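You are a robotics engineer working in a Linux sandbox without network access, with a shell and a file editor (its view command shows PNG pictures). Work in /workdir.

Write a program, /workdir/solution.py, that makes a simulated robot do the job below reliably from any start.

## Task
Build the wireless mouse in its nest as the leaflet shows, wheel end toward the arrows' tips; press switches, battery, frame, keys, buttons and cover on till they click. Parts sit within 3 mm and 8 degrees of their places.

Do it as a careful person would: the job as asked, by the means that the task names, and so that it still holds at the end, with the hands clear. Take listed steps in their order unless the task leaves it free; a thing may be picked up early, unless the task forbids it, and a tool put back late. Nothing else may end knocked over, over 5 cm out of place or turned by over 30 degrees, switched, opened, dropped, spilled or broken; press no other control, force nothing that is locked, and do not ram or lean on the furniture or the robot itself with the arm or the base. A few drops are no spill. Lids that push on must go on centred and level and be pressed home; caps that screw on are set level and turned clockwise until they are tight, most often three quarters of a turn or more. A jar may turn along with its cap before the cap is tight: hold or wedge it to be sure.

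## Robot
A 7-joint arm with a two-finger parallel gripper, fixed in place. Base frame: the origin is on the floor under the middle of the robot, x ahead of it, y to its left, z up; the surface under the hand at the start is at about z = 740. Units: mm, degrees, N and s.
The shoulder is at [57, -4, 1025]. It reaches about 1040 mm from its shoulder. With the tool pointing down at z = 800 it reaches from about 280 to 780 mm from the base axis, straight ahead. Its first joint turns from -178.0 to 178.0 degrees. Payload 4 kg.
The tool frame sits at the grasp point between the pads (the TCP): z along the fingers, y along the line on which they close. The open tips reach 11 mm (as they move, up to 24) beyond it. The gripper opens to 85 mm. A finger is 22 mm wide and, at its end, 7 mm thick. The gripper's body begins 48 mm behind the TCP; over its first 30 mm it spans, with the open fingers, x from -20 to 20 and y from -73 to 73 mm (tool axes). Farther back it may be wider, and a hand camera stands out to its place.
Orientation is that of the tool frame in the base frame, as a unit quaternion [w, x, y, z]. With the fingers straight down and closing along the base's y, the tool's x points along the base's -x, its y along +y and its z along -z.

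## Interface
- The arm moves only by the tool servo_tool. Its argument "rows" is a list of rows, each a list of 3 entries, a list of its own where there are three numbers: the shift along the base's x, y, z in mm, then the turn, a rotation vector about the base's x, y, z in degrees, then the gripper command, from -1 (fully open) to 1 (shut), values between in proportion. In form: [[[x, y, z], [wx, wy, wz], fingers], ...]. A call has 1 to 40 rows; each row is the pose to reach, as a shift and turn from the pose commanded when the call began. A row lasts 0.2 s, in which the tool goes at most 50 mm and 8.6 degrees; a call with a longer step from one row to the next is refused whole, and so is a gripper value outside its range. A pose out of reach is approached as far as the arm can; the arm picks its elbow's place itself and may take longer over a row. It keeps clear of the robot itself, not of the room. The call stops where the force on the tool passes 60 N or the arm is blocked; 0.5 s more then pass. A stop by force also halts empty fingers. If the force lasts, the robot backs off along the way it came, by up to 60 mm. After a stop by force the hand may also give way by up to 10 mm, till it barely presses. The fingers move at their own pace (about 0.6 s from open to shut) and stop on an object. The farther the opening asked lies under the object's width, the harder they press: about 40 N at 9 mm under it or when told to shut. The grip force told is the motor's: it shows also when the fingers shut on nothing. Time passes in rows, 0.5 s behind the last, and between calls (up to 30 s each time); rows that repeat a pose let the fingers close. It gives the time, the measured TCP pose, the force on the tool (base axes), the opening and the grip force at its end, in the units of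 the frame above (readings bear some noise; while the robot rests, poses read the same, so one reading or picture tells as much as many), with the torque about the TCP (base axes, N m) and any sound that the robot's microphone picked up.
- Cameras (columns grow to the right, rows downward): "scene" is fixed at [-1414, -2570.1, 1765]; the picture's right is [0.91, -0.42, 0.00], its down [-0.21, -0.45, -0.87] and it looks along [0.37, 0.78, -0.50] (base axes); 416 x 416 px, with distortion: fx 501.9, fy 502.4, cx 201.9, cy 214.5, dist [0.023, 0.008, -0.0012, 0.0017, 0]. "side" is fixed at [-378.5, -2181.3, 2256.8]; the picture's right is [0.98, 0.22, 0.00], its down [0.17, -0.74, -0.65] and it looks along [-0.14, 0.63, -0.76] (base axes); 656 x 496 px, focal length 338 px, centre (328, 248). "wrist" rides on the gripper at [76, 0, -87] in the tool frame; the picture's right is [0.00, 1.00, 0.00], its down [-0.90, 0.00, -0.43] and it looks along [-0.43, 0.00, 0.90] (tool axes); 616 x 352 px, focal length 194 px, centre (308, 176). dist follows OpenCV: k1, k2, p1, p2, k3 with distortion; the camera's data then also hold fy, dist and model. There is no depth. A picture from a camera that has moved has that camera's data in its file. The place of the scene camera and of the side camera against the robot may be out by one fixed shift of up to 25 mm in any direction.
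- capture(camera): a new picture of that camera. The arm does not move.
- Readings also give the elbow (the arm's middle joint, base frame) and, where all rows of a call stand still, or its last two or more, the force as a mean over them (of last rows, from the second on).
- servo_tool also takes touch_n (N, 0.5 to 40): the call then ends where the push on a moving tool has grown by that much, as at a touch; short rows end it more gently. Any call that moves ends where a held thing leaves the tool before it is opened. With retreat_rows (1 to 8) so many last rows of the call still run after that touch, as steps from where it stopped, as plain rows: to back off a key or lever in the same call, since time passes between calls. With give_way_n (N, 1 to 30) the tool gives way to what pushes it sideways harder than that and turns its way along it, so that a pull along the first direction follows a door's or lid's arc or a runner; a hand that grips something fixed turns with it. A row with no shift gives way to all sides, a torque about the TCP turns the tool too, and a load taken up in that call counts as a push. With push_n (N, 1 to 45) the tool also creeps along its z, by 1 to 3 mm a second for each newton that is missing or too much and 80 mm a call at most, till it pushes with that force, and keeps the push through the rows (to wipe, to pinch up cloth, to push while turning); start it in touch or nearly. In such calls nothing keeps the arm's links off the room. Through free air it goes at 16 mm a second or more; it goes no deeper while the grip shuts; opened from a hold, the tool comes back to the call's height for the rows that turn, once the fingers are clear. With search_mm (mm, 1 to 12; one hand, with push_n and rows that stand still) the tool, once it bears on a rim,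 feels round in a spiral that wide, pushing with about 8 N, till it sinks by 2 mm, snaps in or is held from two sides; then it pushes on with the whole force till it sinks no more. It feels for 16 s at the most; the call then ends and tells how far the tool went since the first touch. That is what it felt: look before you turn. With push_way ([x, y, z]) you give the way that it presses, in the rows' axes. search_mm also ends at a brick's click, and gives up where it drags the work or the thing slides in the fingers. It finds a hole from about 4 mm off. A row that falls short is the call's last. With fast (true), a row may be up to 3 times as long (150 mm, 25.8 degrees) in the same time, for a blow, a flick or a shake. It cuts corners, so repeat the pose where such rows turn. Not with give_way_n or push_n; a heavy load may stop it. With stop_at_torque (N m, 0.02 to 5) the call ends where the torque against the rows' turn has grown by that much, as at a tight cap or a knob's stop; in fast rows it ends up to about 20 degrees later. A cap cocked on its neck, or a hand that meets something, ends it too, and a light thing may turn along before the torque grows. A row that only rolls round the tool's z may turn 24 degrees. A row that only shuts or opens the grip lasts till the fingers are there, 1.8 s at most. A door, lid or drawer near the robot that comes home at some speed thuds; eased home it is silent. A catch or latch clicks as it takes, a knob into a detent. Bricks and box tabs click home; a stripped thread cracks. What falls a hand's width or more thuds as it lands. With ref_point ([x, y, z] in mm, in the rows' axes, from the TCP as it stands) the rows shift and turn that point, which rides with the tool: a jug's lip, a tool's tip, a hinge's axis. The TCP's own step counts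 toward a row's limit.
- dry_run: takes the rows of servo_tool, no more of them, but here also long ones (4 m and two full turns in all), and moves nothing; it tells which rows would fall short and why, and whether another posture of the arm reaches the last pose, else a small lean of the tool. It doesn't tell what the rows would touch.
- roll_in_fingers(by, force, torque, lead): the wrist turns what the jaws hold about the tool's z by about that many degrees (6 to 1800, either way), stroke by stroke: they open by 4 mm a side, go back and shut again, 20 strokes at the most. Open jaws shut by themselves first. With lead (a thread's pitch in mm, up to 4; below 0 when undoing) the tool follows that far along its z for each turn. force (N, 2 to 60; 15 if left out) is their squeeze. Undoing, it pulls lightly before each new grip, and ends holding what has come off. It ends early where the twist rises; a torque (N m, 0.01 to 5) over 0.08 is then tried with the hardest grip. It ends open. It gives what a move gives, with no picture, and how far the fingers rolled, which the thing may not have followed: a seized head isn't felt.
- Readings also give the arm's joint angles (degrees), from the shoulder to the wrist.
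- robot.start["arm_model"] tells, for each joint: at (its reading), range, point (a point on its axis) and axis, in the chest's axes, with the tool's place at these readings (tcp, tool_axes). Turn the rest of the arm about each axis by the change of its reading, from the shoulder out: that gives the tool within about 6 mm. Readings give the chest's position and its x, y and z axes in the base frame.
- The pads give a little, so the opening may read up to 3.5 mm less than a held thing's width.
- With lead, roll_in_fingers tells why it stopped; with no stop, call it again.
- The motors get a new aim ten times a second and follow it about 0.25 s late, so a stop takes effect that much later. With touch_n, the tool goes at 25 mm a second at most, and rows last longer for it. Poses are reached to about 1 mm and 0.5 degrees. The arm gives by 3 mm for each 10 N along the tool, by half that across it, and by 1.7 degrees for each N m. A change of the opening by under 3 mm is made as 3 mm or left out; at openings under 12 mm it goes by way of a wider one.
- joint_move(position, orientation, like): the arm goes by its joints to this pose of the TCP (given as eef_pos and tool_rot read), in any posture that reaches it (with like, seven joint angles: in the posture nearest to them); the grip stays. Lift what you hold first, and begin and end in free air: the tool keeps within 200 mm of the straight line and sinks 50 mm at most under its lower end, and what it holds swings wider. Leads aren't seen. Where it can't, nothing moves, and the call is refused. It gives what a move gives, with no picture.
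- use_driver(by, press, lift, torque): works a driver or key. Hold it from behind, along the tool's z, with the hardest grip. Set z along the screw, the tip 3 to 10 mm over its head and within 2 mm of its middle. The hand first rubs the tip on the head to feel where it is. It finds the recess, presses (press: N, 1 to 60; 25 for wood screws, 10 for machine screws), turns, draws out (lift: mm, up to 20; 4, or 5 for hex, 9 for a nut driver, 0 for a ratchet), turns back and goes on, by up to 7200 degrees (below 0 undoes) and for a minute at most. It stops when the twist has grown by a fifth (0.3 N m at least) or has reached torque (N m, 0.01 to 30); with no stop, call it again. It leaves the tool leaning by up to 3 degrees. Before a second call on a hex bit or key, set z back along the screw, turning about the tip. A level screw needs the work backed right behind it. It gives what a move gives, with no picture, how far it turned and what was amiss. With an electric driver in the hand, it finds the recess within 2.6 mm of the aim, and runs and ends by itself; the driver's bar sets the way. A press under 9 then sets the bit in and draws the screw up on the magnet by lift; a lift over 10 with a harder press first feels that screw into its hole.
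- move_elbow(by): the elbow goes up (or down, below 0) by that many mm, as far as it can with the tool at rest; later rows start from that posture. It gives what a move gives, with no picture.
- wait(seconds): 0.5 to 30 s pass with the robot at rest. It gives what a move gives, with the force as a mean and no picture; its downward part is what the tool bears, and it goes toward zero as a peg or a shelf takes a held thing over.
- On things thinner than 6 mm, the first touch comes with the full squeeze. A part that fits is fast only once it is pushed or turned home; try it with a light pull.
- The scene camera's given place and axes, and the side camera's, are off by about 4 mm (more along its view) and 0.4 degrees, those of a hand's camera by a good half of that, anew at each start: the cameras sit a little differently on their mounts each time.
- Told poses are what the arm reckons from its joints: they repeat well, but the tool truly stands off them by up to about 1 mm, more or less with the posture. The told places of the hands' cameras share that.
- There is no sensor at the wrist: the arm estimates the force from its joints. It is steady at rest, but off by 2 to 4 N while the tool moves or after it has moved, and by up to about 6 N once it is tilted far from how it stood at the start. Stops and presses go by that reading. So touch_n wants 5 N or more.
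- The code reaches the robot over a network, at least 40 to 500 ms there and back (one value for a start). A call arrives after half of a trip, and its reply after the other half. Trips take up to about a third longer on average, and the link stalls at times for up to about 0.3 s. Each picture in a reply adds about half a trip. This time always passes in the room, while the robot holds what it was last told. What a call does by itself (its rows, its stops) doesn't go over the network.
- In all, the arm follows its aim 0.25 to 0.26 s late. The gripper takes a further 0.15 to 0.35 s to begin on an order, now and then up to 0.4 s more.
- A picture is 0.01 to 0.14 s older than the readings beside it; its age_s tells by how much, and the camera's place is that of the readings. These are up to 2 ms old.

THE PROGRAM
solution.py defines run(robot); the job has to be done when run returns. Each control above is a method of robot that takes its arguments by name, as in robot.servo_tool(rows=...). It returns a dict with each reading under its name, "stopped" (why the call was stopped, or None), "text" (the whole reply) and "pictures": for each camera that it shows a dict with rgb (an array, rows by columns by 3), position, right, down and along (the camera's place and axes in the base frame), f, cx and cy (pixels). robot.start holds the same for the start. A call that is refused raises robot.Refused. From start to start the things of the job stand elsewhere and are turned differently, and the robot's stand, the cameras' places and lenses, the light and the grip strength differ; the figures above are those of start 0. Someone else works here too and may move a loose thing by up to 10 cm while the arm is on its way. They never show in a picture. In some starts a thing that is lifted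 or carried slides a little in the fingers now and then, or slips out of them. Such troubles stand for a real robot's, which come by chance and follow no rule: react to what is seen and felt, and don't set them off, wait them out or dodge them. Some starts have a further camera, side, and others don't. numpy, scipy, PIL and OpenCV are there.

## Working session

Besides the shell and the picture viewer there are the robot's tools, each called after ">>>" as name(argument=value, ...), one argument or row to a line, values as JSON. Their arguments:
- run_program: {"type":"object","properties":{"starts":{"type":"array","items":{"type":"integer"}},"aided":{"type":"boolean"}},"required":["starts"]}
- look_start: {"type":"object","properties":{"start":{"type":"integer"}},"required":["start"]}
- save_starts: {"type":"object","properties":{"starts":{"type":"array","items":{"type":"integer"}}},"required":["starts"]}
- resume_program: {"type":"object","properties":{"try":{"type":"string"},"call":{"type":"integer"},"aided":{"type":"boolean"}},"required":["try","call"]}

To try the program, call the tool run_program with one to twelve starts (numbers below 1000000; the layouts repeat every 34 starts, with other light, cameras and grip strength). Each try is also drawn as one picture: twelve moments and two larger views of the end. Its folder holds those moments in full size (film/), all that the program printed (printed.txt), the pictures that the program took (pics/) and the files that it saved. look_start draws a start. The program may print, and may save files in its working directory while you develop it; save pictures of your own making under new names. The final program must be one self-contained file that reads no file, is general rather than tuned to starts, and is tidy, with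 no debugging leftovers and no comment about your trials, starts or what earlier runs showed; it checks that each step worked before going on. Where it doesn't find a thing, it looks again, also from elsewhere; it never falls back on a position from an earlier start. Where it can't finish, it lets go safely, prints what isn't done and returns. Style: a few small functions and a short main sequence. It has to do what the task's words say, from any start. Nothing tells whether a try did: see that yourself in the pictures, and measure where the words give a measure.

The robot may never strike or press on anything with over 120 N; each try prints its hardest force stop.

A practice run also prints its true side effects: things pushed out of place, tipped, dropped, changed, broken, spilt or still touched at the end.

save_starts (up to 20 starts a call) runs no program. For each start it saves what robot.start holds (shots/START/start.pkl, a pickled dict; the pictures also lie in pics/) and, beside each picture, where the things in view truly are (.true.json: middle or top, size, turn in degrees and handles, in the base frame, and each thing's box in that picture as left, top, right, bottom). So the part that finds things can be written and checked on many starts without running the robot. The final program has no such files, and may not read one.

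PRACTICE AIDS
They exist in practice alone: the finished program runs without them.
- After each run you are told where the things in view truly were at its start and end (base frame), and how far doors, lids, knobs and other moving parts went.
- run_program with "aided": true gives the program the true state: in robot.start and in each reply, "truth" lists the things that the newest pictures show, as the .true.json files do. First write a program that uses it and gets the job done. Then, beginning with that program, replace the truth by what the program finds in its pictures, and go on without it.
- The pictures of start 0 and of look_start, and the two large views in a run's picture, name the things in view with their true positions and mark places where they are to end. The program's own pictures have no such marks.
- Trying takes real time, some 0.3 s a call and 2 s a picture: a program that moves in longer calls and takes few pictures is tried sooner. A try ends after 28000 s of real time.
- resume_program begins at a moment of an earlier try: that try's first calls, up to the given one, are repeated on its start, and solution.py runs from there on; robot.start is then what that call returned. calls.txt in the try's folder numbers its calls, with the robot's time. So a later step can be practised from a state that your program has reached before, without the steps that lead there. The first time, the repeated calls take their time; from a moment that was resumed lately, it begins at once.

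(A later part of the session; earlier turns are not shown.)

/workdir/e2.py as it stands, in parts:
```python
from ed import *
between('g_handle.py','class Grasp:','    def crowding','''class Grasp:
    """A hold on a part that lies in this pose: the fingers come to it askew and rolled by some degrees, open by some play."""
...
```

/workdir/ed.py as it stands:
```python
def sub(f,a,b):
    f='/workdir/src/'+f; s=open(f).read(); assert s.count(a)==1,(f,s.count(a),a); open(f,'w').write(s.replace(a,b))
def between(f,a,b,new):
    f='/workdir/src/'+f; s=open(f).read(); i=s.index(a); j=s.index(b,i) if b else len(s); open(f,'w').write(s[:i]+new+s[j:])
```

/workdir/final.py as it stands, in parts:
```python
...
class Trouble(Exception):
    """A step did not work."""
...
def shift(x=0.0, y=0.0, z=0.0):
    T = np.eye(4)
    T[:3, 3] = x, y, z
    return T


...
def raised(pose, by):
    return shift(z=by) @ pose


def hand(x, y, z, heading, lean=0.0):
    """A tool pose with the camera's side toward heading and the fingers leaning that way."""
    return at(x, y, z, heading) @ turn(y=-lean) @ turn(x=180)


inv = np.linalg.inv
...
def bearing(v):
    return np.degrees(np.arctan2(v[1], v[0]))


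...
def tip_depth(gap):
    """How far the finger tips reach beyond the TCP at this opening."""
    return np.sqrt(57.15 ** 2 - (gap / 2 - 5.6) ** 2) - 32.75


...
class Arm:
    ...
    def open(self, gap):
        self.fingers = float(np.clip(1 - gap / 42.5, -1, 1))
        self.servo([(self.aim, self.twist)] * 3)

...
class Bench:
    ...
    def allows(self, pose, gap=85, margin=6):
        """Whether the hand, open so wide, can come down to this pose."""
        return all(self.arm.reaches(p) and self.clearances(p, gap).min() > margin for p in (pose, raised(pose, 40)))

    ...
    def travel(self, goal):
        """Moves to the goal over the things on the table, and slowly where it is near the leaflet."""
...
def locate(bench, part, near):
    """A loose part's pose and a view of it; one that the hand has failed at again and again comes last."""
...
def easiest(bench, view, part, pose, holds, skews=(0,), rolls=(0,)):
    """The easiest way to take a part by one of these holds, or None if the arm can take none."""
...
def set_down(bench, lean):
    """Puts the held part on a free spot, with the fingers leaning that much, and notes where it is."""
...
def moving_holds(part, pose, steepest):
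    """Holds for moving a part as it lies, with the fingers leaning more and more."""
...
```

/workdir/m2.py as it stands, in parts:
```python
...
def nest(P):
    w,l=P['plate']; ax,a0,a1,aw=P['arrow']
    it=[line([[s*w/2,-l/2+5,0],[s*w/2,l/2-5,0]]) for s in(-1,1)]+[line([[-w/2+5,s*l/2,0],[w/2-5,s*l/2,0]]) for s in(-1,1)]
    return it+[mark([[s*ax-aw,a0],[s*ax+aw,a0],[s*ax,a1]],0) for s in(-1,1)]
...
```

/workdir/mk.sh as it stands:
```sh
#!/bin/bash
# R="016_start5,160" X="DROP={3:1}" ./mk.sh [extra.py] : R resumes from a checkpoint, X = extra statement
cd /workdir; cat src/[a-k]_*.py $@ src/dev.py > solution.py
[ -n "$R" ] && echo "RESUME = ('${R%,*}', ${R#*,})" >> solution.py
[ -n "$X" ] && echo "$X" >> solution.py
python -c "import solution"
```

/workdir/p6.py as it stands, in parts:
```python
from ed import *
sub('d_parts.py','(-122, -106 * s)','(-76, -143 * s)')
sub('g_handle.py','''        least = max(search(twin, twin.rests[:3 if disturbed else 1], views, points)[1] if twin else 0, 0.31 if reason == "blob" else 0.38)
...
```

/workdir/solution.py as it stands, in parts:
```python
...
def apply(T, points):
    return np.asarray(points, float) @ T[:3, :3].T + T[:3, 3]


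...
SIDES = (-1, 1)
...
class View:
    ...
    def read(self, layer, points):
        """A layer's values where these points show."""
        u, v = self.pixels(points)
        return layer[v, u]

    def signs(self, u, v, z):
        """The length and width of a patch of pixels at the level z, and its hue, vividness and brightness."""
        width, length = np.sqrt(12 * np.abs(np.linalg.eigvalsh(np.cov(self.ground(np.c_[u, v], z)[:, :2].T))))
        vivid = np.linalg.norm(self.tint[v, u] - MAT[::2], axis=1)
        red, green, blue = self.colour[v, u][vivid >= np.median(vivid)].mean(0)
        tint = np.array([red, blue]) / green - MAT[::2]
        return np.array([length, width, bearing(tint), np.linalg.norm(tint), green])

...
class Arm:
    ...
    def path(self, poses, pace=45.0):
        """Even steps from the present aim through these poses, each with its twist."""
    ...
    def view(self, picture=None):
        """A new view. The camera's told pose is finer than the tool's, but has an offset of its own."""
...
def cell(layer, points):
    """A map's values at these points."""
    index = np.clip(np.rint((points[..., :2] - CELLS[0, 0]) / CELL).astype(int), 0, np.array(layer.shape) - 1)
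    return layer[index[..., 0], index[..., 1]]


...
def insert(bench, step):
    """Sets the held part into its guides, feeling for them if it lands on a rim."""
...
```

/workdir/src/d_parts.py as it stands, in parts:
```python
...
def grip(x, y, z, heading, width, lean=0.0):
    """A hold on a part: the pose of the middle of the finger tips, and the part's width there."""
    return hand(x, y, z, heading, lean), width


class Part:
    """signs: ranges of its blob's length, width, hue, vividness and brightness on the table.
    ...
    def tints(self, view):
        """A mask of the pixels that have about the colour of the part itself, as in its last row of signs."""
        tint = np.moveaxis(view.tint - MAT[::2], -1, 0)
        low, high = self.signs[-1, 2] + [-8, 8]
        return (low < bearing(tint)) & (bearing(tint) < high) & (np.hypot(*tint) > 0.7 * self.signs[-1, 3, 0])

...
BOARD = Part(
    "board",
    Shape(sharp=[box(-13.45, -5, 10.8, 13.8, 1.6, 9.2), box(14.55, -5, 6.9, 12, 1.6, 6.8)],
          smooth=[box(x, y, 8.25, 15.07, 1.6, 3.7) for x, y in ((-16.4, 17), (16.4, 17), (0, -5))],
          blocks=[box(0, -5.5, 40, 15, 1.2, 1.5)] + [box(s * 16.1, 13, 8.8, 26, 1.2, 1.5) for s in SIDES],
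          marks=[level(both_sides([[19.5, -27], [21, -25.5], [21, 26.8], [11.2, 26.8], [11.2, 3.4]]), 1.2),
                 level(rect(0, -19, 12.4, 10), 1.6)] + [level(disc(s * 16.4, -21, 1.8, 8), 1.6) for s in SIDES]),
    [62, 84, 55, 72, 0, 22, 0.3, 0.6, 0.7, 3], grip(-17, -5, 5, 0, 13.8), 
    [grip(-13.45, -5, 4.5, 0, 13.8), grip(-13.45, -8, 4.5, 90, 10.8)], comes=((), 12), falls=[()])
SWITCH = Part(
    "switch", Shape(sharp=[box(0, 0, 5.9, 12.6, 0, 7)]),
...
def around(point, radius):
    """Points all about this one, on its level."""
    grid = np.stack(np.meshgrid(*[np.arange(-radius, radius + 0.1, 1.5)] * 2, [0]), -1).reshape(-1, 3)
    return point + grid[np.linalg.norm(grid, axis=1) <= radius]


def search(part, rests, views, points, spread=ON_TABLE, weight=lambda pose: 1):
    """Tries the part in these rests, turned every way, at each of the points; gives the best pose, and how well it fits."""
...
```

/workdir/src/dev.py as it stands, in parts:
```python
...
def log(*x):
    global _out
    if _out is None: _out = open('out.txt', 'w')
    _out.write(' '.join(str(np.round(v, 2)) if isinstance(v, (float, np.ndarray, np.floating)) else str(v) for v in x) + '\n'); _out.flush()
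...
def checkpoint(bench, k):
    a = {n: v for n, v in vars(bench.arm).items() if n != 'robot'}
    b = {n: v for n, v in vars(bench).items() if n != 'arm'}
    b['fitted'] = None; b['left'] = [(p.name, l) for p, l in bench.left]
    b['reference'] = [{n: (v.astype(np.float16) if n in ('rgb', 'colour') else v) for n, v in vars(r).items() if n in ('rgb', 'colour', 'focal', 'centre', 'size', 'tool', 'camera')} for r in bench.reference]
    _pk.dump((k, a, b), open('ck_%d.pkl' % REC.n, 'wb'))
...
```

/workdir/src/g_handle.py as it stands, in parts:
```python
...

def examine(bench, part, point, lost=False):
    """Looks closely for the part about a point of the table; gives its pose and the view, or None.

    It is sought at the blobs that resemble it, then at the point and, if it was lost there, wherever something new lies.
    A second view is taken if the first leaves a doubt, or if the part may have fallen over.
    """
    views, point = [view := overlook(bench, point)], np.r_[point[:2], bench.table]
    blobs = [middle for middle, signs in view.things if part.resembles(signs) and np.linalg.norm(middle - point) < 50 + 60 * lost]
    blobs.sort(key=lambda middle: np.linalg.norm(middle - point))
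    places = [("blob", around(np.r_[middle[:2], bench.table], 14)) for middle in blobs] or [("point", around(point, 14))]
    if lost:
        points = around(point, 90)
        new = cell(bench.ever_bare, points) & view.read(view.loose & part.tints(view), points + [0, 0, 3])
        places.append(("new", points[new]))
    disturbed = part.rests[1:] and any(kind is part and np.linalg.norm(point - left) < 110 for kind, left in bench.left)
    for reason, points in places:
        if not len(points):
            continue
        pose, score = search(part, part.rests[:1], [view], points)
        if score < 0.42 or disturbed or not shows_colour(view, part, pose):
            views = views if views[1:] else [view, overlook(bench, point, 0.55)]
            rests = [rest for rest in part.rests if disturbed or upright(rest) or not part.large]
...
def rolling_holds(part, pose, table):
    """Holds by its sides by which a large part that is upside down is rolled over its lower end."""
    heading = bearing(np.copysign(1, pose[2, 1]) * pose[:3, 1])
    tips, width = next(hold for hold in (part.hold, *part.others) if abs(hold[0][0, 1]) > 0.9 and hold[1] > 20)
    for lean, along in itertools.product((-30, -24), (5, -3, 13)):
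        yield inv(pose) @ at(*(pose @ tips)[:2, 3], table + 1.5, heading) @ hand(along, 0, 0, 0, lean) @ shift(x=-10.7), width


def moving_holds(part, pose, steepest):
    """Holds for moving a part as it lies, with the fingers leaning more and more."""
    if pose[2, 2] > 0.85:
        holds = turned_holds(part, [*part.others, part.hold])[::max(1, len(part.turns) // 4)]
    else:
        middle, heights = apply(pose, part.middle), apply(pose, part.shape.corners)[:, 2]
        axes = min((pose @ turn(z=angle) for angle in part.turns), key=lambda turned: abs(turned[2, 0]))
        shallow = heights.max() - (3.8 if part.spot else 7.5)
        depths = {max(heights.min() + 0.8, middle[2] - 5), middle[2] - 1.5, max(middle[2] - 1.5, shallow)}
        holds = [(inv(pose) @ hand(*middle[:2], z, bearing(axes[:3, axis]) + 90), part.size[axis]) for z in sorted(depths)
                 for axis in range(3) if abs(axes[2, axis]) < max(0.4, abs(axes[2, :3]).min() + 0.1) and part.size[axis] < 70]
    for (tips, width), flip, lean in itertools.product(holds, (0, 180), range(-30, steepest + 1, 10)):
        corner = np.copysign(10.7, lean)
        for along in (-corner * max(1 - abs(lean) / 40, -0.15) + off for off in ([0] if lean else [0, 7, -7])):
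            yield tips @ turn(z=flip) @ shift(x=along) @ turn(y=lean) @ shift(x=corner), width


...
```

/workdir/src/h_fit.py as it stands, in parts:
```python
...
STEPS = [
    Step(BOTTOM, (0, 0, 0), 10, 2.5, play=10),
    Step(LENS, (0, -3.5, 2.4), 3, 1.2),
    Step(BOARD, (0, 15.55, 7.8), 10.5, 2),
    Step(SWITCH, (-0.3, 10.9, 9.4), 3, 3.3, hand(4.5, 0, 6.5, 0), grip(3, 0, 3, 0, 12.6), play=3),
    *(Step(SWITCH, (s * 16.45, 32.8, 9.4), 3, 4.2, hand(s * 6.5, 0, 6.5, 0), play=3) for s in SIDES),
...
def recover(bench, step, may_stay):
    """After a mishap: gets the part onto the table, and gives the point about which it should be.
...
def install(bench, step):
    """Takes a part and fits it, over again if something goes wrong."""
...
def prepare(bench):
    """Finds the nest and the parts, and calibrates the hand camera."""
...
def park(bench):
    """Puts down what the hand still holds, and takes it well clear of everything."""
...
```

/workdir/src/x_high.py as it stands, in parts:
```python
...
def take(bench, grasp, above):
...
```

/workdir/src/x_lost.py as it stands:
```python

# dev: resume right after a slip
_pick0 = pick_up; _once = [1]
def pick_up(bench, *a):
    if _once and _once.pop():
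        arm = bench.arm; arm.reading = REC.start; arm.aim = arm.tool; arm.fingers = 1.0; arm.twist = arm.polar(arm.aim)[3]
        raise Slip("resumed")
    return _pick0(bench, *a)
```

```bash
cd /workdir && cut -c1-190 runs/059_start244/out.txt | head -50
```

```text
####
== board call 99
  TROUBLE 99 resumed t 187.0 in nest [-30.79  14.77  74.49]
  changed [np.int64(49), np.int64(63)]
  examine board point 2 0.18 True True [605.82  12.18 738.71] -90.5 1.0 T[-14.3 -72.8  -4.1] y170 t169 z[737.0, 758.0]
  examine board new 2 0.16 True True [626.48  96.14 738.71] -260.78 1.0 T[ 6.6 11.2 -4.1] y-1 t169 z[737.0, 758.0]
  examine board point 2 0.27 True True [643.28 136.97 750.71] 21.82 1.0 T[23.3 51.9  7.9] y-78 t169 z[737.0, 758.0]
  examine board blob 2 0.26 True True [ 588.93 -432.96  750.71] 89.77 1.0 T-
  NOTE survey
  examine board blob 2 0.26 True True [644.82 132.67 750.71] 21.68 1.0 T[24.9 47.6  7.9] y-78 t169 z[737.0, 758.0]
  examine board point 2 0.24 True True [ 604.54 -429.44  738.71] -0.66 1.0 T-
  NOTE survey
  examine board point 2 0.25 True True [640.91 132.92 750.71] 22.17 1.0 T[20.9 47.8  7.9] y-78 t169 z[737.0, 758.0]
  examine board blob 2 0.25 True True [ 594.91 -439.86  750.71] -181.89 1.0 T-
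  examine board point 2 0.17 True True [598.81   1.67 750.71] -266.82 1.0 T[-21.1 -83.3   7.9] y-7 t169 z[737.0, 758.0]
  examine board new 2 0.15 True True [624.31  95.65 738.71] -257.03 1.0 T[ 4.4 10.7 -4.1] y3 t169 z[737.0, 758.0]
GAVE UP no board is to be seen
```

```bash
cd /workdir && python - <<'F'
from ed import *
between('d_parts.py','    [62, 84, 55, 72, 0, 22','SWITCH = Part(',
'''    [[62, 84, 55, 72, 0, 22, 0.3, 0.6, 0.7, 3], [40, 75, 30, 60, -130, -95, 0.2, 0.4, 0.5, 1.4]], grip(-17, -5, 5, 0, 13.8),
    [grip(-13.45, -5, 4.5, 0, 13.8), grip(-13.45, -8, 4.5, 90, 10.8)], comes=((), 12), falls=[(), (0, -175)],
    beneath=[grip(0, 0, -4.5, 90, 42), *(grip(s * 16.1, 17, -4.5, 90, 9.8) for s in SIDES)])
''')
sub('g_handle.py','''def examine(bench, part, point, lost=False):''','''def newly_covered(bench, view, part, point):
    """Points about this one at which something of the part's colour has come to lie."""
    points = around(point, 140 if part is BOARD else 90)
    tinted = view.read(view.loose & part.tints(view), points + [0, 0, 3])
    if part is BOARD and tinted.sum() > 40:     # its green shows on top of other things, too
        return around(np.median(points[tinted], 0), 14)
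    return points[tinted & cell(bench.ever_bare, points)]


def examine(bench, part, point, lost=False):''')
sub('g_handle.py','''        points = around(point, 90)
        new = cell(bench.ever_bare, points) & view.read(view.loose & part.tints(view), points + [0, 0, 3])
        places.append(("new", points[new]))''','''        places.append(("new", newly_covered(bench, view, part, point)))''')
sub('g_handle.py','for hold in (part.hold, *part.others) if abs','for hold in (*part.beneath, part.hold, *part.others) if abs')
sub('g_handle.py','''[::max(1, len(part.turns) // 4)]
    else:''','''[::max(1, len(part.turns) // 4)]
    elif pose[2, 2] < -0.85 and part.beneath:
        holds = part.beneath
    else:''')
F
diff bak/src_058/d_parts.py src/d_parts.py | grep '^<' | cut -c1-170; R="058_start244,99" X="LAST=4" ./mk.sh src/x_lost.py && python - <<'F'
import sys; sys.path.insert(0,'/workdir')
import solution as S, numpy as np
B=S.BOARD; r=B.rests[2]
print(B.size,B.middle); print(S.apply(r,[[-8.05,-5,9.2],[-18.85,-5,9.2],[11.1,-5,6.8],[18,-5,6.8]]))
for p in S.PARTS:
    if len(p.signs)>1: print(p.name,p.signs[:,2].tolist(),p.signs[:,3,0].tolist())
F
```

```text
<     def __init__(self, name, shape, signs, hold, others, comes=((), 0), falls=(), turns=(0,), spot=None):
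<         """A mask of the pixels that have about the part's colour."""
<         low, high = self.signs[:, 2, 0].min() - 8, self.signs[:, 2, 1].max() + 8
<         return (low < bearing(tint)) & (bearing(tint) < high) & (np.hypot(*tint) > 0.7 * self.signs[0, 3, 0])
<     [62, 84, 55, 72, 0, 22, 0.3, 0.6, 0.7, 3], grip(-17, -5, 5, 0, 13.8), 
<     [grip(-13.45, -5, 4.5, 0, 13.8), grip(-13.45, -8, 4.5, 90, 10.8)], comes=((), 12), falls=[()])
[42.  53.8  8. ] [ 0.  -0.1  5.2]
[[  7.67  -4.9    0.94]
 [ 18.43  -4.9    0.  ]
 [-11.2   -4.9    5.  ]
 [-18.07  -4.9    5.6 ]]
board [[0.0, 22.0], [-130.0, -95.0]] [0.3, 0.2]
wheel [[-8.0, 22.0], [-20.0, 25.0]] [0.3, 0.3]
```

```bash
cd /workdir && sed -i 's/falls=\[(), (0, -175)\]/falls=[(), (0, 175)]/' src/d_parts.py && R="058_start244,99" X="LAST=4" ./mk.sh src/x_lost.py && python -c "
import solution as S
print(S.apply(S.BOARD.rests[2],[[-8.05,-5,9.2],[-18.85,-5,9.2],[11.1,-5,6.8],[18,-5,6.8]]))"
```

```text
[[  8.37  -4.9    0.  ]
 [ 19.13  -4.9    0.94]
 [-10.92  -4.9    0.72]
 [-17.79  -4.9    0.12]]
```

>>> resume_program(
  try="058_start244",
  call=109,
  aided=true,
)

```text
start 244: the program ran to its end; ended at 394 s after 93 calls; force stops 0; side effects: none; picture: runs/060_start244/film.png
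truly, at the start (base frame, mm): mouse bottom middle [436.0, 44.0, 749.0], turned 5.0 degrees; sensor lens middle [571.0, 264.0, 746.0], turned 166.0 degrees; mouse board middle [637.0, 133.0, 757.0], turned -68.0 degrees; scroll wheel middle [505.0, 196.0, 758.0], turned 5.0 degrees; micro switch middle [501.0, 305.0, 743.0], turned -40.0 degrees; battery pack middle [656.0, -331.0, 746.0], turned -16.0 degrees; mouse frame middle [564.0, -135.0, 748.0], turned -90.0 degrees; speed key middle [450.0, -150.0, 743.0], turned 86.0 degrees; left mouse button middle [696.0, -142.0, 748.0], turned -179.0 degrees; right mouse button middle [333.0, -318.0, 748.0], turned 171.0 degrees; palm cover middle [384.0, -210.0, 748.0], turned -53.0 degrees; trackball board middle [594.0, -435.0, 757.0], turned -90.0 degrees; board rest middle [594.0, -435.0, 746.0], turned -90.0 degrees
truly, at the end (base frame, mm): mouse bottom middle [585.0, -20.0, 759.0], turned -90.0 degrees; sensor lens middle [581.0, -20.0, 759.0], turned 90.0 degrees; mouse board middle [601.0, -20.0, 763.0], turned -90.0 degrees; scroll wheel middle [505.0, 196.0, 758.0], turned 5.0 degrees; brass weight middle [481.0, -127.0, 747.0], turned -90.0 degrees; brass weight middle [642.0, -151.0, 747.0], turned 94.0 degrees; micro switch middle [501.0, 305.0, 743.0], turned -40.0 degrees; micro switch middle [596.0, -20.0, 763.0], turned 90.0 degrees; battery pack middle [656.0, -331.0, 746.0], turned -16.0 degrees; mouse frame middle [564.0, -135.0, 748.0], turned -90.0 degrees; speed key middle [450.0, -150.0, 743.0], turned 86.0 degrees; speed key middle [679.0, -205.0, 743.0], turned 136.0 degrees; right mouse button middle [333.0, -318.0, 748.0], turned 171.0 degrees; palm cover middle [384.0, -210.0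, 748.0], turned -53.0 degrees; wheel stand middle [505.0, 196.0, 750.0], turned -85.0 degrees; board rest middle [630.0, 130.0, 746.0], turned -68.0 degrees
The mouse is built.
```

```bash
cd /workdir && cut -c1-170 runs/060_start244/out.txt | head -50
```

```text
####
== board call 99
  TROUBLE 99 resumed t 187.6 in nest [-16.58  10.4   61.79]
  changed [np.int64(3685), np.int64(3497)]
  on nest 0.7 0.64 [ 1.91 12.17  8.  ] [ 0.08 15.84 13.42] -89.76 [-0.01  0.02  1.  ] T[ 0.3 -0.1  0.3] y0 t0 z[758.0, 767.0]
  NOTE stays
  base [ 0.03  0.12 -0.  ] 0.1 0.72
  SEAT [ 0.04  0.31 -0.01] 0.42 0.7 T[ 0.3 -0.  -0.1] y0 t0 z[758.0, 767.0]
== switch call 110
  examine switch blob 1 0.82 True True [655.51 -80.81 742.86] -86.86 -0.0 T[ 0.7 -0.3 -0.1] y-179 t90 z[740.0, 746.0]
  white [-0.01  0.11]
  grasp skew 0 roll 0 play 12 crowd 0.0 [602.94 -78.15   0.  ] 12.6
  grip t 260.9 12.9 12.6 [ 0.31  0.04 -0.19] hover 0.88 [-0.06 -0.11  0.11]
  spot [ 620.   -200.    739.91] -25 0.0
  examine switch blob 2 0.73 True True [ 622.38 -202.76  742.86] -223.13 -0.0 T[ 0.8 -0.4 -0.1] y-33 t90 z[740.0, 746.0]
  white [ 0.51 -0.02]
  grasp skew 0 roll 0 play 12 crowd 0.0 [586.3  156.21  -0.  ] 12.6
  grip t 295.4 12.9 12.6 [-0.17 -0.54 -0.65] hover 0.91 [-0.07 -0.16 -0.04]
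  spot [ 588.   -232.    739.91] 25 68
    NOTE joint_move refused
  examine switch blob 2 0.67 True True [ 586.34 -232.09  739.91] -180.73 1.0 T[ 0.3 -0.1 -0.6] y-2 t0 z[740.0, 747.0]
  white [0.88 0.  ]
  grasp skew 0 roll 0 play 12 crowd 0.0 [577.91  22.95   0.  ] 12.6
  grip t 346.1 12.9 12.6 [-0.47 -0.07  0.12] hover 0.91 [ 0.03 -0.03  0.03]
  held [ 0.06 -0.25  0.  ] [-0.02  0.   -0.2 ] 0.78 slid 3.95 0.73 T[-0.2  0.5 -0.4] y180 t0 z[762.0, 769.0]
  held [-0.2  -0.16 -0.  ] [-0.02  0.01 -0.07] 0.69 slid 4.31 0.68 T[ 1.2 -0.2 -0.1] y-180 t0 z[783.0, 791.0]
  base [ 0.51 -0.01  0.  ] 0.33 0.66
  DEPTH [ 0.37 -0.16  2.37]
  base [0.09 0.09 0.  ] 0.09 0.66
  SEAT [ 0.17 -0.18  1.31] 0.24 0.78 T[0.3 0.1 0.1] y-180 t0 z[761.0, 768.0]
  TOP 1.36
    servo [32] [0. 0. 0.] stopped in row 21: the force on the tool chan [-1.9, -0.2, 5.2] 0.0 [('heard', 'snap')]
  PRESSED [0.85 0.35 0.16] CLICK
```

>>> resume_program(
  try="058_start244",
  call=111,
  aided=true,
)

```text
start 244: the program ran to its end; ended at 392 s after 91 calls; force stops 0; side effects: none; picture: runs/061_start244/film.png
truly, at the start (base frame, mm): mouse bottom middle [436.0, 44.0, 749.0], turned 5.0 degrees; sensor lens middle [571.0, 264.0, 746.0], turned 166.0 degrees; mouse board middle [637.0, 133.0, 757.0], turned -68.0 degrees; scroll wheel middle [505.0, 196.0, 758.0], turned 5.0 degrees; micro switch middle [501.0, 305.0, 743.0], turned -40.0 degrees; battery pack middle [656.0, -331.0, 746.0], turned -16.0 degrees; mouse frame middle [564.0, -135.0, 748.0], turned -90.0 degrees; speed key middle [450.0, -150.0, 743.0], turned 86.0 degrees; left mouse button middle [696.0, -142.0, 748.0], turned -179.0 degrees; right mouse button middle [333.0, -318.0, 748.0], turned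 171.0 degrees; palm cover middle [384.0, -210.0, 748.0], turned -53.0 degrees; trackball board middle [594.0, -435.0, 757.0], turned -90.0 degrees; board rest middle [594.0, -435.0, 746.0], turned -90.0 degrees
truly, at the end (base frame, mm): mouse bottom middle [585.0, -20.0, 759.0], turned -90.0 degrees; sensor lens middle [581.0, -20.0, 759.0], turned 90.0 degrees; mouse board middle [600.0, -21.0, 763.0], turned -90.0 degrees; scroll wheel middle [505.0, 196.0, 758.0], turned 5.0 degrees; brass weight middle [481.0, -127.0, 747.0], turned -90.0 degrees; brass weight middle [642.0, -151.0, 747.0], turned 94.0 degrees; micro switch middle [501.0, 305.0, 743.0], turned -40.0 degrees; micro switch middle [595.0, -21.0, 763.0], turned 89.0 degrees; battery pack middle [656.0, -331.0, 746.0], turned -16.0 degrees; mouse frame middle [564.0, -135.0, 748.0], turned -90.0 degrees; speed key middle [450.0, -150.0, 743.0], turned 86.0 degrees; right mouse button middle [333.0, -318.0, 748.0], turned 171.0 degrees; palm cover middle [384.0, -210.0, 748.0], turned -53.0 degrees; wheel stand middle [505.0, 196.0, 750.0], turned -85.0 degrees; board rest middle [630.0, 130.0, 746.0], turned -68.0 degrees; mouse leaflet middle [880.0, -27.0, 873.0], turned -92.0 degrees
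The mouse is built.
```

```bash
cd /workdir && cut -c1-170 runs/061_start244/out.txt | sed '/== switch/,$d' | head -50
cat > src/x_board.py <<'F'


def build(bench, first=0):
    """dev: the board is turned over in the air and dropped by its rest, on the table and on the nest"""
    global free_spot
    if not first:
        prepare(bench)
        for k in range(2):
            checkpoint(bench, k); install(bench, STEPS[k])
    checkpoint(bench, 2)
    arm, step, spot0, near, rest = bench.arm, STEPS[2], free_spot, None, None
    rng = np.random.default_rng(int(bench.nest[0, 3] * 1000 + bench.nest[1, 3]) // 5000 + SEED)
    for where in WHERE:
        log('== drop', where, 'call', REC.n); bench.failed = []
        try:
            for _ in range(3):
                pose, view = locate(bench, BOARD, near)
                rest = pose[:3, 3] if rest is None else rest
                grasp = easiest(bench, view, BOARD, pose, list(moving_holds(BOARD, pose, -30)))
                if grasp: break
                pick_up(bench, BOARD, step.hold, near); set_down(bench, 0); near = bench.left[-1][1]
            take(bench, grasp, view)
            def free_spot(bench, lean):
                if where == 'table':
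                    tool, spot = spot0(bench, lean)
                    return raised(tool, 30), spot
                for _ in range(200):
                    p = rest + [*rng.uniform(-42, 42, 2), 0] if where == 'rest' else apply(bench.nest, [*rng.uniform([-60, -80], [60, 50]), 0])
                    tool = hand(0, 0, 0, bearing(p - arm.shoulder) + rng.uniform(-25, 25), lean)
                    c = apply(tool @ arm.held, BOARD.shape.corners)
                    tool = shift(*np.r_[p[:2], bench.table + 44] - np.r_[c.mean(0)[:2], c[:, 2].min()]) @ tool
                    if bench.allows(tool) and bench.allows(raised(tool, 65)) and bench.allows(tool @ shift(z=-45)): return tool, p
                raise Trouble('no drop pose')
            set_down(bench, 80)
        except Trouble as t:
            log('  TROUBLE before', t)
        free_spot = spot0
        lost = bench.left.pop()[1] if bench.left else rest
        bench.travel(hand(*lost[:2] + rng.uniform(-45, 45, 2), bench.table + 110, bearing(lost - arm.shoulder)))
        for attempt in range(1, 13):
            try:
                near = recover(bench, step, False); pick_up(bench, BOARD, step.hold, near)
                log('  NOTE rescued in', attempt)
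                set_down(bench, 0); near = bench.left[-1][1]; break
            except Trouble as t:
                log('  TROUBLE', REC.n, t, 'in nest', (inv(bench.nest) @ arm.tool @ shift(z=tip_depth(arm.gap)))[:3, 3], arm.reading['stopped'])
            except Missing as t:
                log('  NOTE NOT RESCUED', t); return park(bench)
        else: log('  NOTE NOT RESCUED'); break
    park(bench)
WHERE = ('rest', 'table', 'nest', 'rest', 'nest'); SEED = 0
F
./mk.sh src/x_board.py
```

```text
####
== board call 99
  TROUBLE 99 resumed t 190.5 in nest [-16.58  10.3   87.19]
  changed [np.int64(3730), np.int64(3343)]
  on nest 0.73 0.63 [ 2.34 11.79  8.  ] [ 0.23 15.85 12.89] -90.11 [-0.01 -0.01  1.  ] T[ 0.3  0.8 -0.2] y-0 t0 z[758.0, 767.0]
  NOTE stays
  base [ 0.11  0.   -0.  ] 0.14 0.72
  SEAT [ 0.3   0.43 -0.29] -0.32 0.73 T[ 0.3  0.6 -0.4] y-0 t0 z[758.0, 767.0]
```

>>> run_program(
  starts=[244,272,73,26,5,12],
  aided=true,
)

```text
start 244: the program ran to its end; ended at 466 s after 257 calls; force stops 0; side effects: none; picture: runs/062_start244/film.png
truly, at the start (base frame, mm): mouse bottom middle [436.0, 44.0, 749.0], turned 5.0 degrees; sensor lens middle [571.0, 264.0, 746.0], turned 166.0 degrees; mouse board middle [637.0, 133.0, 757.0], turned -68.0 degrees; scroll wheel middle [505.0, 196.0, 758.0], turned 5.0 degrees; micro switch middle [501.0, 305.0, 743.0], turned -40.0 degrees; battery pack middle [656.0, -331.0, 746.0], turned -16.0 degrees; mouse frame middle [564.0, -135.0, 748.0], turned -90.0 degrees; speed key middle [450.0, -150.0, 743.0], turned 86.0 degrees; left mouse button middle [696.0, -142.0, 748.0], turned -179.0 degrees; right mouse button middle [333.0, -318.0, 748.0], turned 171.0 degrees; palm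 cover middle [384.0, -210.0, 748.0], turned -53.0 degrees; trackball board middle [594.0, -435.0, 757.0], turned -90.0 degrees; board rest middle [594.0, -435.0, 746.0], turned -90.0 degrees
truly, at the end (base frame, mm): mouse bottom middle [584.0, -21.0, 759.0], turned -90.0 degrees; sensor lens middle [581.0, -21.0, 759.0], turned 89.0 degrees; mouse board middle [622.0, 337.0, 745.0], turned -55.0 degrees; scroll wheel middle [505.0, 196.0, 758.0], turned 5.0 degrees; brass weight middle [481.0, -127.0, 747.0], turned -90.0 degrees; brass weight middle [642.0, -151.0, 747.0], turned 94.0 degrees; micro switch middle [501.0, 305.0, 743.0], turned -40.0 degrees; micro switch middle [655.0, -84.0, 743.0], turned 92.0 degrees; battery pack middle [656.0, -331.0, 746.0], turned -16.0 degrees; mouse frame middle [564.0, -135.0, 748.0], turned -90.0 degrees; speed key middle [450.0, -150.0, 743.0], turned 86.0 degrees; speed key middle [679.0, -205.0, 743.0], turned 136.0 degrees; right mouse button middle [333.0, -318.0, 748.0], turned 171.0 degrees; palm cover middle [384.0, -210.0, 748.0], turned -53.0 degrees; wheel stand middle [505.0, 196.0, 750.0], turned -85.0 degrees; board rest middle [630.0, 130.0, 746.0], turned -68.0 degrees

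start 272: the program ran to its end; ended at 1379 s after 781 calls; force stops 0; side effects: none; picture: runs/062_start272/film.png
truly, at the start (base frame, mm): mouse bottom middle [510.0, 145.0, 749.0], turned 113.0 degrees; sensor lens middle [459.0, 3.0, 746.0], turned -115.0 degrees; mouse board middle [547.0, 258.0, 757.0], turned -62.0 degrees; scroll wheel middle [691.0, 359.0, 758.0], turned -13.0 degrees; brass weight middle [658.0, -66.0, 747.0], turned -118.0 degrees; brass weight middle [666.0, -121.0, 747.0], turned -48.0 degrees; micro switch middle [370.0, 338.0, 743.0], turned 28.0 degrees; micro switch middle [461.0, 55.0, 743.0], turned -140.0 degrees; battery pack middle [745.0, -314.0, 746.0], turned -8.0 degrees; mouse frame middle [564.0, -85.0, 748.0], turned -90.0 degrees; speed key middle [383.0, -223.0, 743.0], turned 13.0 degrees; left mouse button middle [674.0, -210.0, 748.0], turned -45.0 degrees; right mouse button middle [358.0, -40.0, 748.0], turned -69.0 degrees; palm cover middle [572.0, -198.0, 748.0], turned -76.0 degrees; board rest middle [540.0, 254.0, 746.0], turned -62.0 degrees; wheel stand middle [691.0, 359.0, 750.0], turned -103.0 degrees
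truly, at the end (base frame, mm): mouse bottom middle [584.0, 30.0, 759.0], turned -89.0 degrees; sensor lens middle [581.0, 30.0, 759.0], turned 91.0 degrees; brass weight middle [658.0, -66.0, 747.0], turned -118.0 degrees; micro switch middle [370.0, 338.0, 743.0], turned 28.0 degrees; micro switch middle [461.0, 55.0, 743.0], turned -140.0 degrees; micro switch middle [649.0, 101.0, 743.0], turned -14.0 degrees; mouse frame middle [564.0, -85.0, 748.0], turned -90.0 degrees; speed key middle [383.0, -223.0, 743.0], turned 13.0 degrees; left mouse button middle [674.0, -210.0, 748.0], turned -45.0 degrees; right mouse button middle [358.0, -40.0, 748.0], turned -69.0 degrees; palm cover middle [572.0, -198.0, 748.0], turned -76.0 degrees; board rest middle [540.0, 254.0, 746.0], turned -62.0 degrees; mouse leaflet middle [814.0, 50.0, 873.0], turned -87.0 degrees

start 73: the program ran to its end; ended at 758 s after 376 calls; force stops 0; side effects: none; picture: runs/062_start73/film.png
truly, at the start (base frame, mm): mouse bottom middle [400.0, -112.0, 749.0], turned 117.0 degrees; sensor lens middle [405.0, 308.0, 746.0], turned 80.0 degrees; mouse board middle [467.0, 131.0, 757.0], turned -83.0 degrees; scroll wheel middle [603.0, 294.0, 758.0], turned -25.0 degrees; brass weight middle [614.0, -158.0, 747.0], turned 99.0 degrees; brass weight middle [538.0, -251.0, 747.0], turned -130.0 degrees; micro switch middle [362.0, 275.0, 743.0], turned 128.0 degrees; micro switch middle [404.0, 232.0, 743.0], turned -62.0 degrees; battery pack middle [524.0, -303.0, 746.0], turned 108.0 degrees; mouse frame middle [628.0, -74.0, 748.0], turned -91.0 degrees; speed key middle [393.0, 9.0, 743.0], turned -106.0 degrees; speed key middle [528.0, -176.0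, 743.0], turned -104.0 degrees; left mouse button middle [434.0, -349.0, 748.0], turned 81.0 degrees; right mouse button middle [634.0, -264.0, 748.0], turned -146.0 degrees; palm cover middle [294.0, -221.0, 748.0], turned -48.0 degrees; board rest middle [459.0, 130.0, 746.0], turned -83.0 degrees
truly, at the end (base frame, mm): mouse bottom middle [534.0, 30.0, 759.0], turned -90.0 degrees; sensor lens middle [531.0, 30.0, 759.0], turned -92.0 degrees; mouse board middle [524.0, 217.0, 745.0], turned 25.0 degrees; brass weight middle [530.0, 112.0, 747.0], turned -101.0 degrees; brass weight middle [614.0, -158.0, 747.0], turned 99.0 degrees; brass weight middle [538.0, -251.0, 747.0], turned -130.0 degrees; micro switch middle [362.0, 275.0, 743.0], turned 128.0 degrees; micro switch middle [404.0, 232.0, 743.0], turned -62.0 degrees; micro switch middle [505.0, -81.0, 743.0], turned 71.0 degrees; battery pack middle [524.0, -303.0, 746.0], turned 108.0 degrees; mouse frame middle [628.0, -74.0, 748.0], turned -91.0 degrees; speed key middle [393.0, 9.0, 743.0], turned -106.0 degrees; speed key middle [528.0, -176.0, 743.0], turned -104.0 degrees; left mouse button middle [434.0, -349.0, 748.0], turned 81.0 degrees; right mouse button middle [634.0, -264.0, 748.0], turned -146.0 degrees; board rest middle [459.0, 130.0, 746.0], turned -83.0 degrees

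start 26: the program ran to its end; ended at 2340 s after 1080 calls; force stops 0; side effects: track board tipped; track board was pushed out of place; picture: runs/062_start26/film.png
truly, at the start (base frame, mm): mouse bottom middle [208.0, 505.0, 749.0], turned 84.0 degrees; sensor lens middle [428.0, 808.0, 746.0], turned 113.0 degrees; mouse board middle [309.0, 653.0, 757.0], turned -18.0 degrees; scroll wheel middle [259.0, 737.0, 758.0], turned 72.0 degrees; micro switch middle [378.0, 787.0, 743.0], turned 105.0 degrees; micro switch middle [350.0, 582.0, 743.0], turned -19.0 degrees; battery pack middle [607.0, 393.0, 746.0], turned 1.0 degrees; mouse frame middle [517.0, 410.0, 748.0], turned -45.0 degrees; speed key middle [563.0, 134.0, 743.0], turned 72.0 degrees; left mouse button middle [596.0, 236.0, 748.0], turned -82.0 degrees; right mouse button middle [353.0, 325.0, 748.0], turned 33.0 degrees; palm cover middle [315.0, 425.0, 748.0], turned -128.0 degrees; trackball board middle [763.0, 218.0, 757.0], turned -45.0 degrees
truly, at the end (base frame, mm): mouse bottom middle [463.0, 505.0, 759.0], turned -45.0 degrees; sensor lens middle [460.0, 502.0, 759.0], turned -46.0 degrees; mouse board middle [671.0, 12.0, 745.0], turned -160.0 degrees; brass weight middle [480.0, 330.0, 747.0], turned -136.0 degrees; micro switch middle [130.0, 599.0, 743.0], turned 91.0 degrees; micro switch middle [350.0, 582.0, 743.0], turned -19.0 degrees; mouse frame middle [517.0, 410.0, 748.0], turned -45.0 degrees; speed key middle [593.0, 310.0, 743.0], turned 66.0 degrees; speed key middle [563.0, 134.0, 743.0], turned 72.0 degrees; left mouse button middle [596.0, 236.0, 748.0], turned -82.0 degrees; right mouse button middle [353.0, 325.0, 748.0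], turned 33.0 degrees; palm cover middle [315.0, 425.0, 748.0], turned -128.0 degrees; trackball board middle [754.0, 209.0, 755.0], turned -45.0 degrees; board rest middle [764.0, 220.0, 746.0], turned -45.0 degrees

start 5: the program ran to its end; ended at 1176 s after 613 calls; force stops 0; side effects: none; picture: runs/062_start5/film.png
truly, at the start (base frame, mm): mouse bottom middle [400.0, -112.0, 749.0], turned 117.0 degrees; mouse board middle [467.0, 130.0, 757.0], turned -83.0 degrees; scroll wheel middle [603.0, 294.0, 758.0], turned -25.0 degrees; brass weight middle [530.0, 111.0, 747.0], turned -101.0 degrees; brass weight middle [614.0, -159.0, 747.0], turned 99.0 degrees; brass weight middle [538.0, -251.0, 747.0], turned -130.0 degrees; micro switch middle [404.0, 232.0, 743.0], turned -62.0 degrees; micro switch middle [505.0, -81.0, 743.0], turned 71.0 degrees; battery pack middle [524.0, -303.0, 746.0], turned 108.0 degrees; mouse frame middle [628.0, -74.0, 748.0], turned -91.0 degrees; speed key middle [393.0, 9.0, 743.0], turned -106.0 degrees; speed key middle [528.0, -176.0, 743.0], turned -104.0 degrees; left mouse button middle [434.0, -349.0, 748.0], turned 81.0 degrees; right mouse button middle [634.0, -264.0, 748.0], turned -146.0 degrees; palm cover middle [294.0, -221.0, 748.0], turned -48.0 degrees; trackball board middle [544.0, -385.0, 757.0], turned -90.0 degrees
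truly, at the end (base frame, mm): mouse bottom middle [534.0, 29.0, 759.0], turned -90.0 degrees; sensor lens middle [531.0, 30.0, 759.0], turned -91.0 degrees; mouse board middle [505.0, 563.0, 745.0], turned -69.0 degrees; scroll wheel middle [603.0, 294.0, 758.0], turned -25.0 degrees; brass weight middle [530.0, 111.0, 747.0], turned -101.0 degrees; brass weight middle [614.0, -159.0, 747.0], turned 99.0 degrees; brass weight middle [538.0, -251.0, 747.0], turned -130.0 degrees; micro switch middle [362.0, 275.0, 743.0], turned 128.0 degrees; micro switch middle [404.0, 232.0, 743.0], turned -62.0 degrees; micro switch middle [505.0, -81.0, 743.0], turned 71.0 degrees; battery pack middle [524.0, -303.0, 746.0], turned 108.0 degrees; mouse frame middle [628.0, -74.0, 748.0], turned -91.0 degrees; speed key middle [393.0, 9.0, 743.0], turned -106.0 degrees; speed key middle [528.0, -176.0, 743.0], turned -104.0 degrees; left mouse button middle [434.0, -349.0, 748.0], turned 81.0 degrees; right mouse button middle [634.0, -264.0, 748.0], turned -146.0 degrees

start 12: the program ran to its end; ended at 1110 s after 387 calls; force stops 0; side effects: mouse board is still touched; picture: runs/062_start12/film.png
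truly, at the start (base frame, mm): mouse bottom middle [415.0, 323.0, 749.0], turned -40.0 degrees; mouse board middle [515.0, 566.0, 757.0], turned -78.0 degrees; brass weight middle [484.0, 212.0, 747.0], turned -13.0 degrees; brass weight middle [470.0, 80.0, 747.0], turned -43.0 degrees; battery pack middle [581.0, 204.0, 746.0], turned -124.0 degrees; mouse frame middle [634.0, 297.0, 748.0], turned 146.0 degrees; speed key middle [660.0, 225.0, 743.0], turned 136.0 degrees; left mouse button middle [743.0, 135.0, 748.0], turned -78.0 degrees; right mouse button middle [650.0, 112.0, 748.0], turned 102.0 degrees; palm cover middle [723.0, 376.0, 748.0], turned -164.0 degrees; trackball board middle [869.0, 113.0, 757.0], turned -45.0 degrees; board rest middle [869.0, 113.0, 746.0], turned -45.0 degrees
truly, at the end (base frame, mm): mouse bottom middle [568.0, 399.0, 759.0], turned -45.0 degrees; sensor lens middle [566.0, 396.0, 759.0], turned -45.0 degrees; mouse board middle [486.0, 583.0, 837.0], turned 39.0 degrees; scroll wheel middle [420.0, 662.0, 758.0], turned 62.0 degrees; micro switch middle [245.0, 622.0, 743.0], turned 46.0 degrees; micro switch middle [340.0, 565.0, 743.0], turned -24.0 degrees; battery pack middle [581.0, 204.0, 746.0], turned -124.0 degrees; mouse frame middle [634.0, 297.0, 748.0], turned 146.0 degrees; speed key middle [660.0, 225.0, 743.0], turned 136.0 degrees; speed key middle [703.0, 249.0, 743.0], turned -126.0 degrees; left mouse button middle [743.0, 135.0, 748.0], turned -78.0 degrees; right mouse button middle [650.0, 112.0, 748.0], turned 102.0 degrees; palm cover middle [723.0, 376.0, 748.0], turned -164.0 degrees; board rest middle [507.0, 564.0, 746.0], turned -78.0 degrees; wheel stand middle [421.0, 662.0,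 750.0], turned -28.0 degrees; mouse leaflet middle [762.0, 575.0, 873.0], turned -49.0 degrees
^^^^^^^^^^^^^^^^^^^^^^^^^^^^^^^^
  File "solution.py", line 595, in go
    raise Trouble("the arm fell short")
<run_path>.Trouble: the arm fell short
```

```bash
cd /workdir; cat > bd.py <<'F'
import glob,sys,re
for f in sorted(glob.glob('runs/%s*/out.txt'%sys.argv[1])):
    print('#',f[5:-8]); t=open(f).read()
    for blk in t.split('== drop')[1:]:
        L=blk.split('\n'); out=[L[0].strip()]; on=False
        for l in L[1:]:
            on=on or 'changed' in l
            m=re.search(r'(examine board \w+ \d|on nest) (\S+) .*T(\[[^\]]*\] y\S+ t\d+|-)',l)
            if m and on: out.append('%s %s %s'%(m.group(1).replace('examine board ','')[:5],m.group(2),re.sub(r' +',' ',m.group(3))))
            if 'TROUBLE' in l or 'NOTE r' in l or 'NOT RES' in l or 'Error' in l: out.append(l.strip().split(' in nest')[0][:60])
        print('  ',' | '.join(out)[:int(sys.argv[2]) if len(sys.argv)>2 else 330], '...'+out[-1] if len(' | '.join(out))>330 else '')
F
python bd.py 062
```

```text
# 062_start12
   rest call 88 | point 0.17 [58.7 31.4 0.1] y-86 t175 | new 2 0.57 [-1.2 -0.6 -0.6] y180 t175 | point 0.48 [ 0.2 0.4 -0.9] y-0 t0 | NOTE rescued in 1 
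   table call 153 | blob  0.56 [-0.6 -0.7 -0.6] y180 t175 | point 0.42 [-0.3 -0.2 -0.9] y0 t0 | NOTE rescued in 1 
   nest call 220 | on ne 0.32 [ 0.8 -3.5 11.9] y146 t120 | TROUBLE 251 it has been moved | on ne 0.32 [-3.4 -7.4 9.8] y144 t120 | TROUBLE 261 it has been moved | on ne 0.32 [ 0.9 0.8 10.9] y162 t120 | TROUBLE 271 it has been moved | on ne 0.36 [0.6 3.6 4.9] y160 t121 | TROUBLE 281 it has been moved | on ne 0.37 [-4.9 5.5 -3.2] y150 ...NOTE rescued in 7
   rest call 363 
# 062_start244
   rest call 97 | TROUBLE before it slipped out of the fingers | blob  0.59 [ 0.3 0.5 -1.2] y-0 t0 | NOTE rescued in 1 
   table call 130 | point 0.01 [-78.5 93.5 -1.9] y-110 t0 | blob  0.24 - | blob  0.29 - | blob  0.24 - | blob  0.29 - | blob  0.26 - | point 0.01 [-72.2 93.8 -1.9] y-101 t0 | point 0.01 - | blob  0.24 - | NOTE NOT RESCUED no board is to be seen 
# 062_start26
   rest call 119 | point 0.11 [-20.4 -25. -4.4] y65 t165 | point 0.29 [ 436.2 -385.5 -3.7] y-142 t165 | point 0.3 [-24.7 32.4 8.3] y152 t165 | point 0.3 [ 442.1 -386.8 -3.7] y-137 t165 | point 0.34 [-23.3 20.9 -4.4] y-117 t165 | TROUBLE 224 it has been moved | point 0.43 [-0.3 -1.2 -4.4] y-178 t165 | TROUBLE 239 the fingers met som ...NOTE rescued in 9
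   table call 524 | point 0.05 [-27.6 -49.8 -1.4] y177 t0 | new 2 0.23 [ 7.7 2.7 -0.7] y5 t0 | blob  0.31 [-355.5 645.7 11.3] y-126 t0 | TROUBLE 565 it has been moved | blob  0.32 [-358. 645.7 -0.7] y-130 t0 | TROUBLE 579 it has been moved | blob  0.33 [-365.5 648.5 -0.7] y50 t0 | TROUBLE 593 it has been moved | blob  0.34 [-361. 6 ...NOTE NOT RESCUED
# 062_start272
   rest call 95 | point 0.05 [-72.4 8.1 -1.2] y174 t0 | blob  0.3 - | blob  0.31 - | point 0.3 - | blob  0.33 - | TROUBLE 202 it has been moved | blob  0.32 - | TROUBLE 216 it has been moved | blob  0.35 - | TROUBLE 231 it has been moved | blob  0.35 [-82.7 -49.7 -0.5] y-99 t0 | blob  0.34 - | point 0.31 - | blob  0.42 - | point 0. ...NOTE NOT RESCUED
# 062_start5
   rest call 95 | TROUBLE before no drop pose | NOTE rescued in 1 
   table call 127 | point 0.0 - | blob  0.34 - | TROUBLE 168 it has been moved | blob  0.45 - | TROUBLE 186 the fingers met something | blob  0.48 - | TROUBLE 202 the fingers met something | blob  0.39 - | blob  0.36 - | point 0.36 - | TROUBLE 225 it has been moved | point 0.34 - | TROUBLE 239 it has been moved | point 0.36 - | TRO ...NOTE NOT RESCUED
# 062_start73
   rest call 104 | TROUBLE before no drop pose | NOTE rescued in 1 
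   table call 136 | point 0.02 [ -3. -83. -1.6] y177 t0 | new 2 0.24 [-0.9 -8. -1.6] y89 t0 | blob  0.27 - | blob  0.26 - | blob  0.26 - | blob  0.25 - | blob  0.28 - | point 0.24 - | point 0.02 [ -7.7 -91.6 -1.6] y-135 t0 | new 2 0.59 [-0.2 0.1 0.1] y-0 t0 | NOTE rescued in 1 
   nest call 267 | TROUBLE before no drop pose | NOTE rescued in 1 
   rest call 302 | TROUBLE before no drop pose | NOTE rescued in 1 
   nest call 337 | TROUBLE before no drop pose | NOTE rescued in 1 
```

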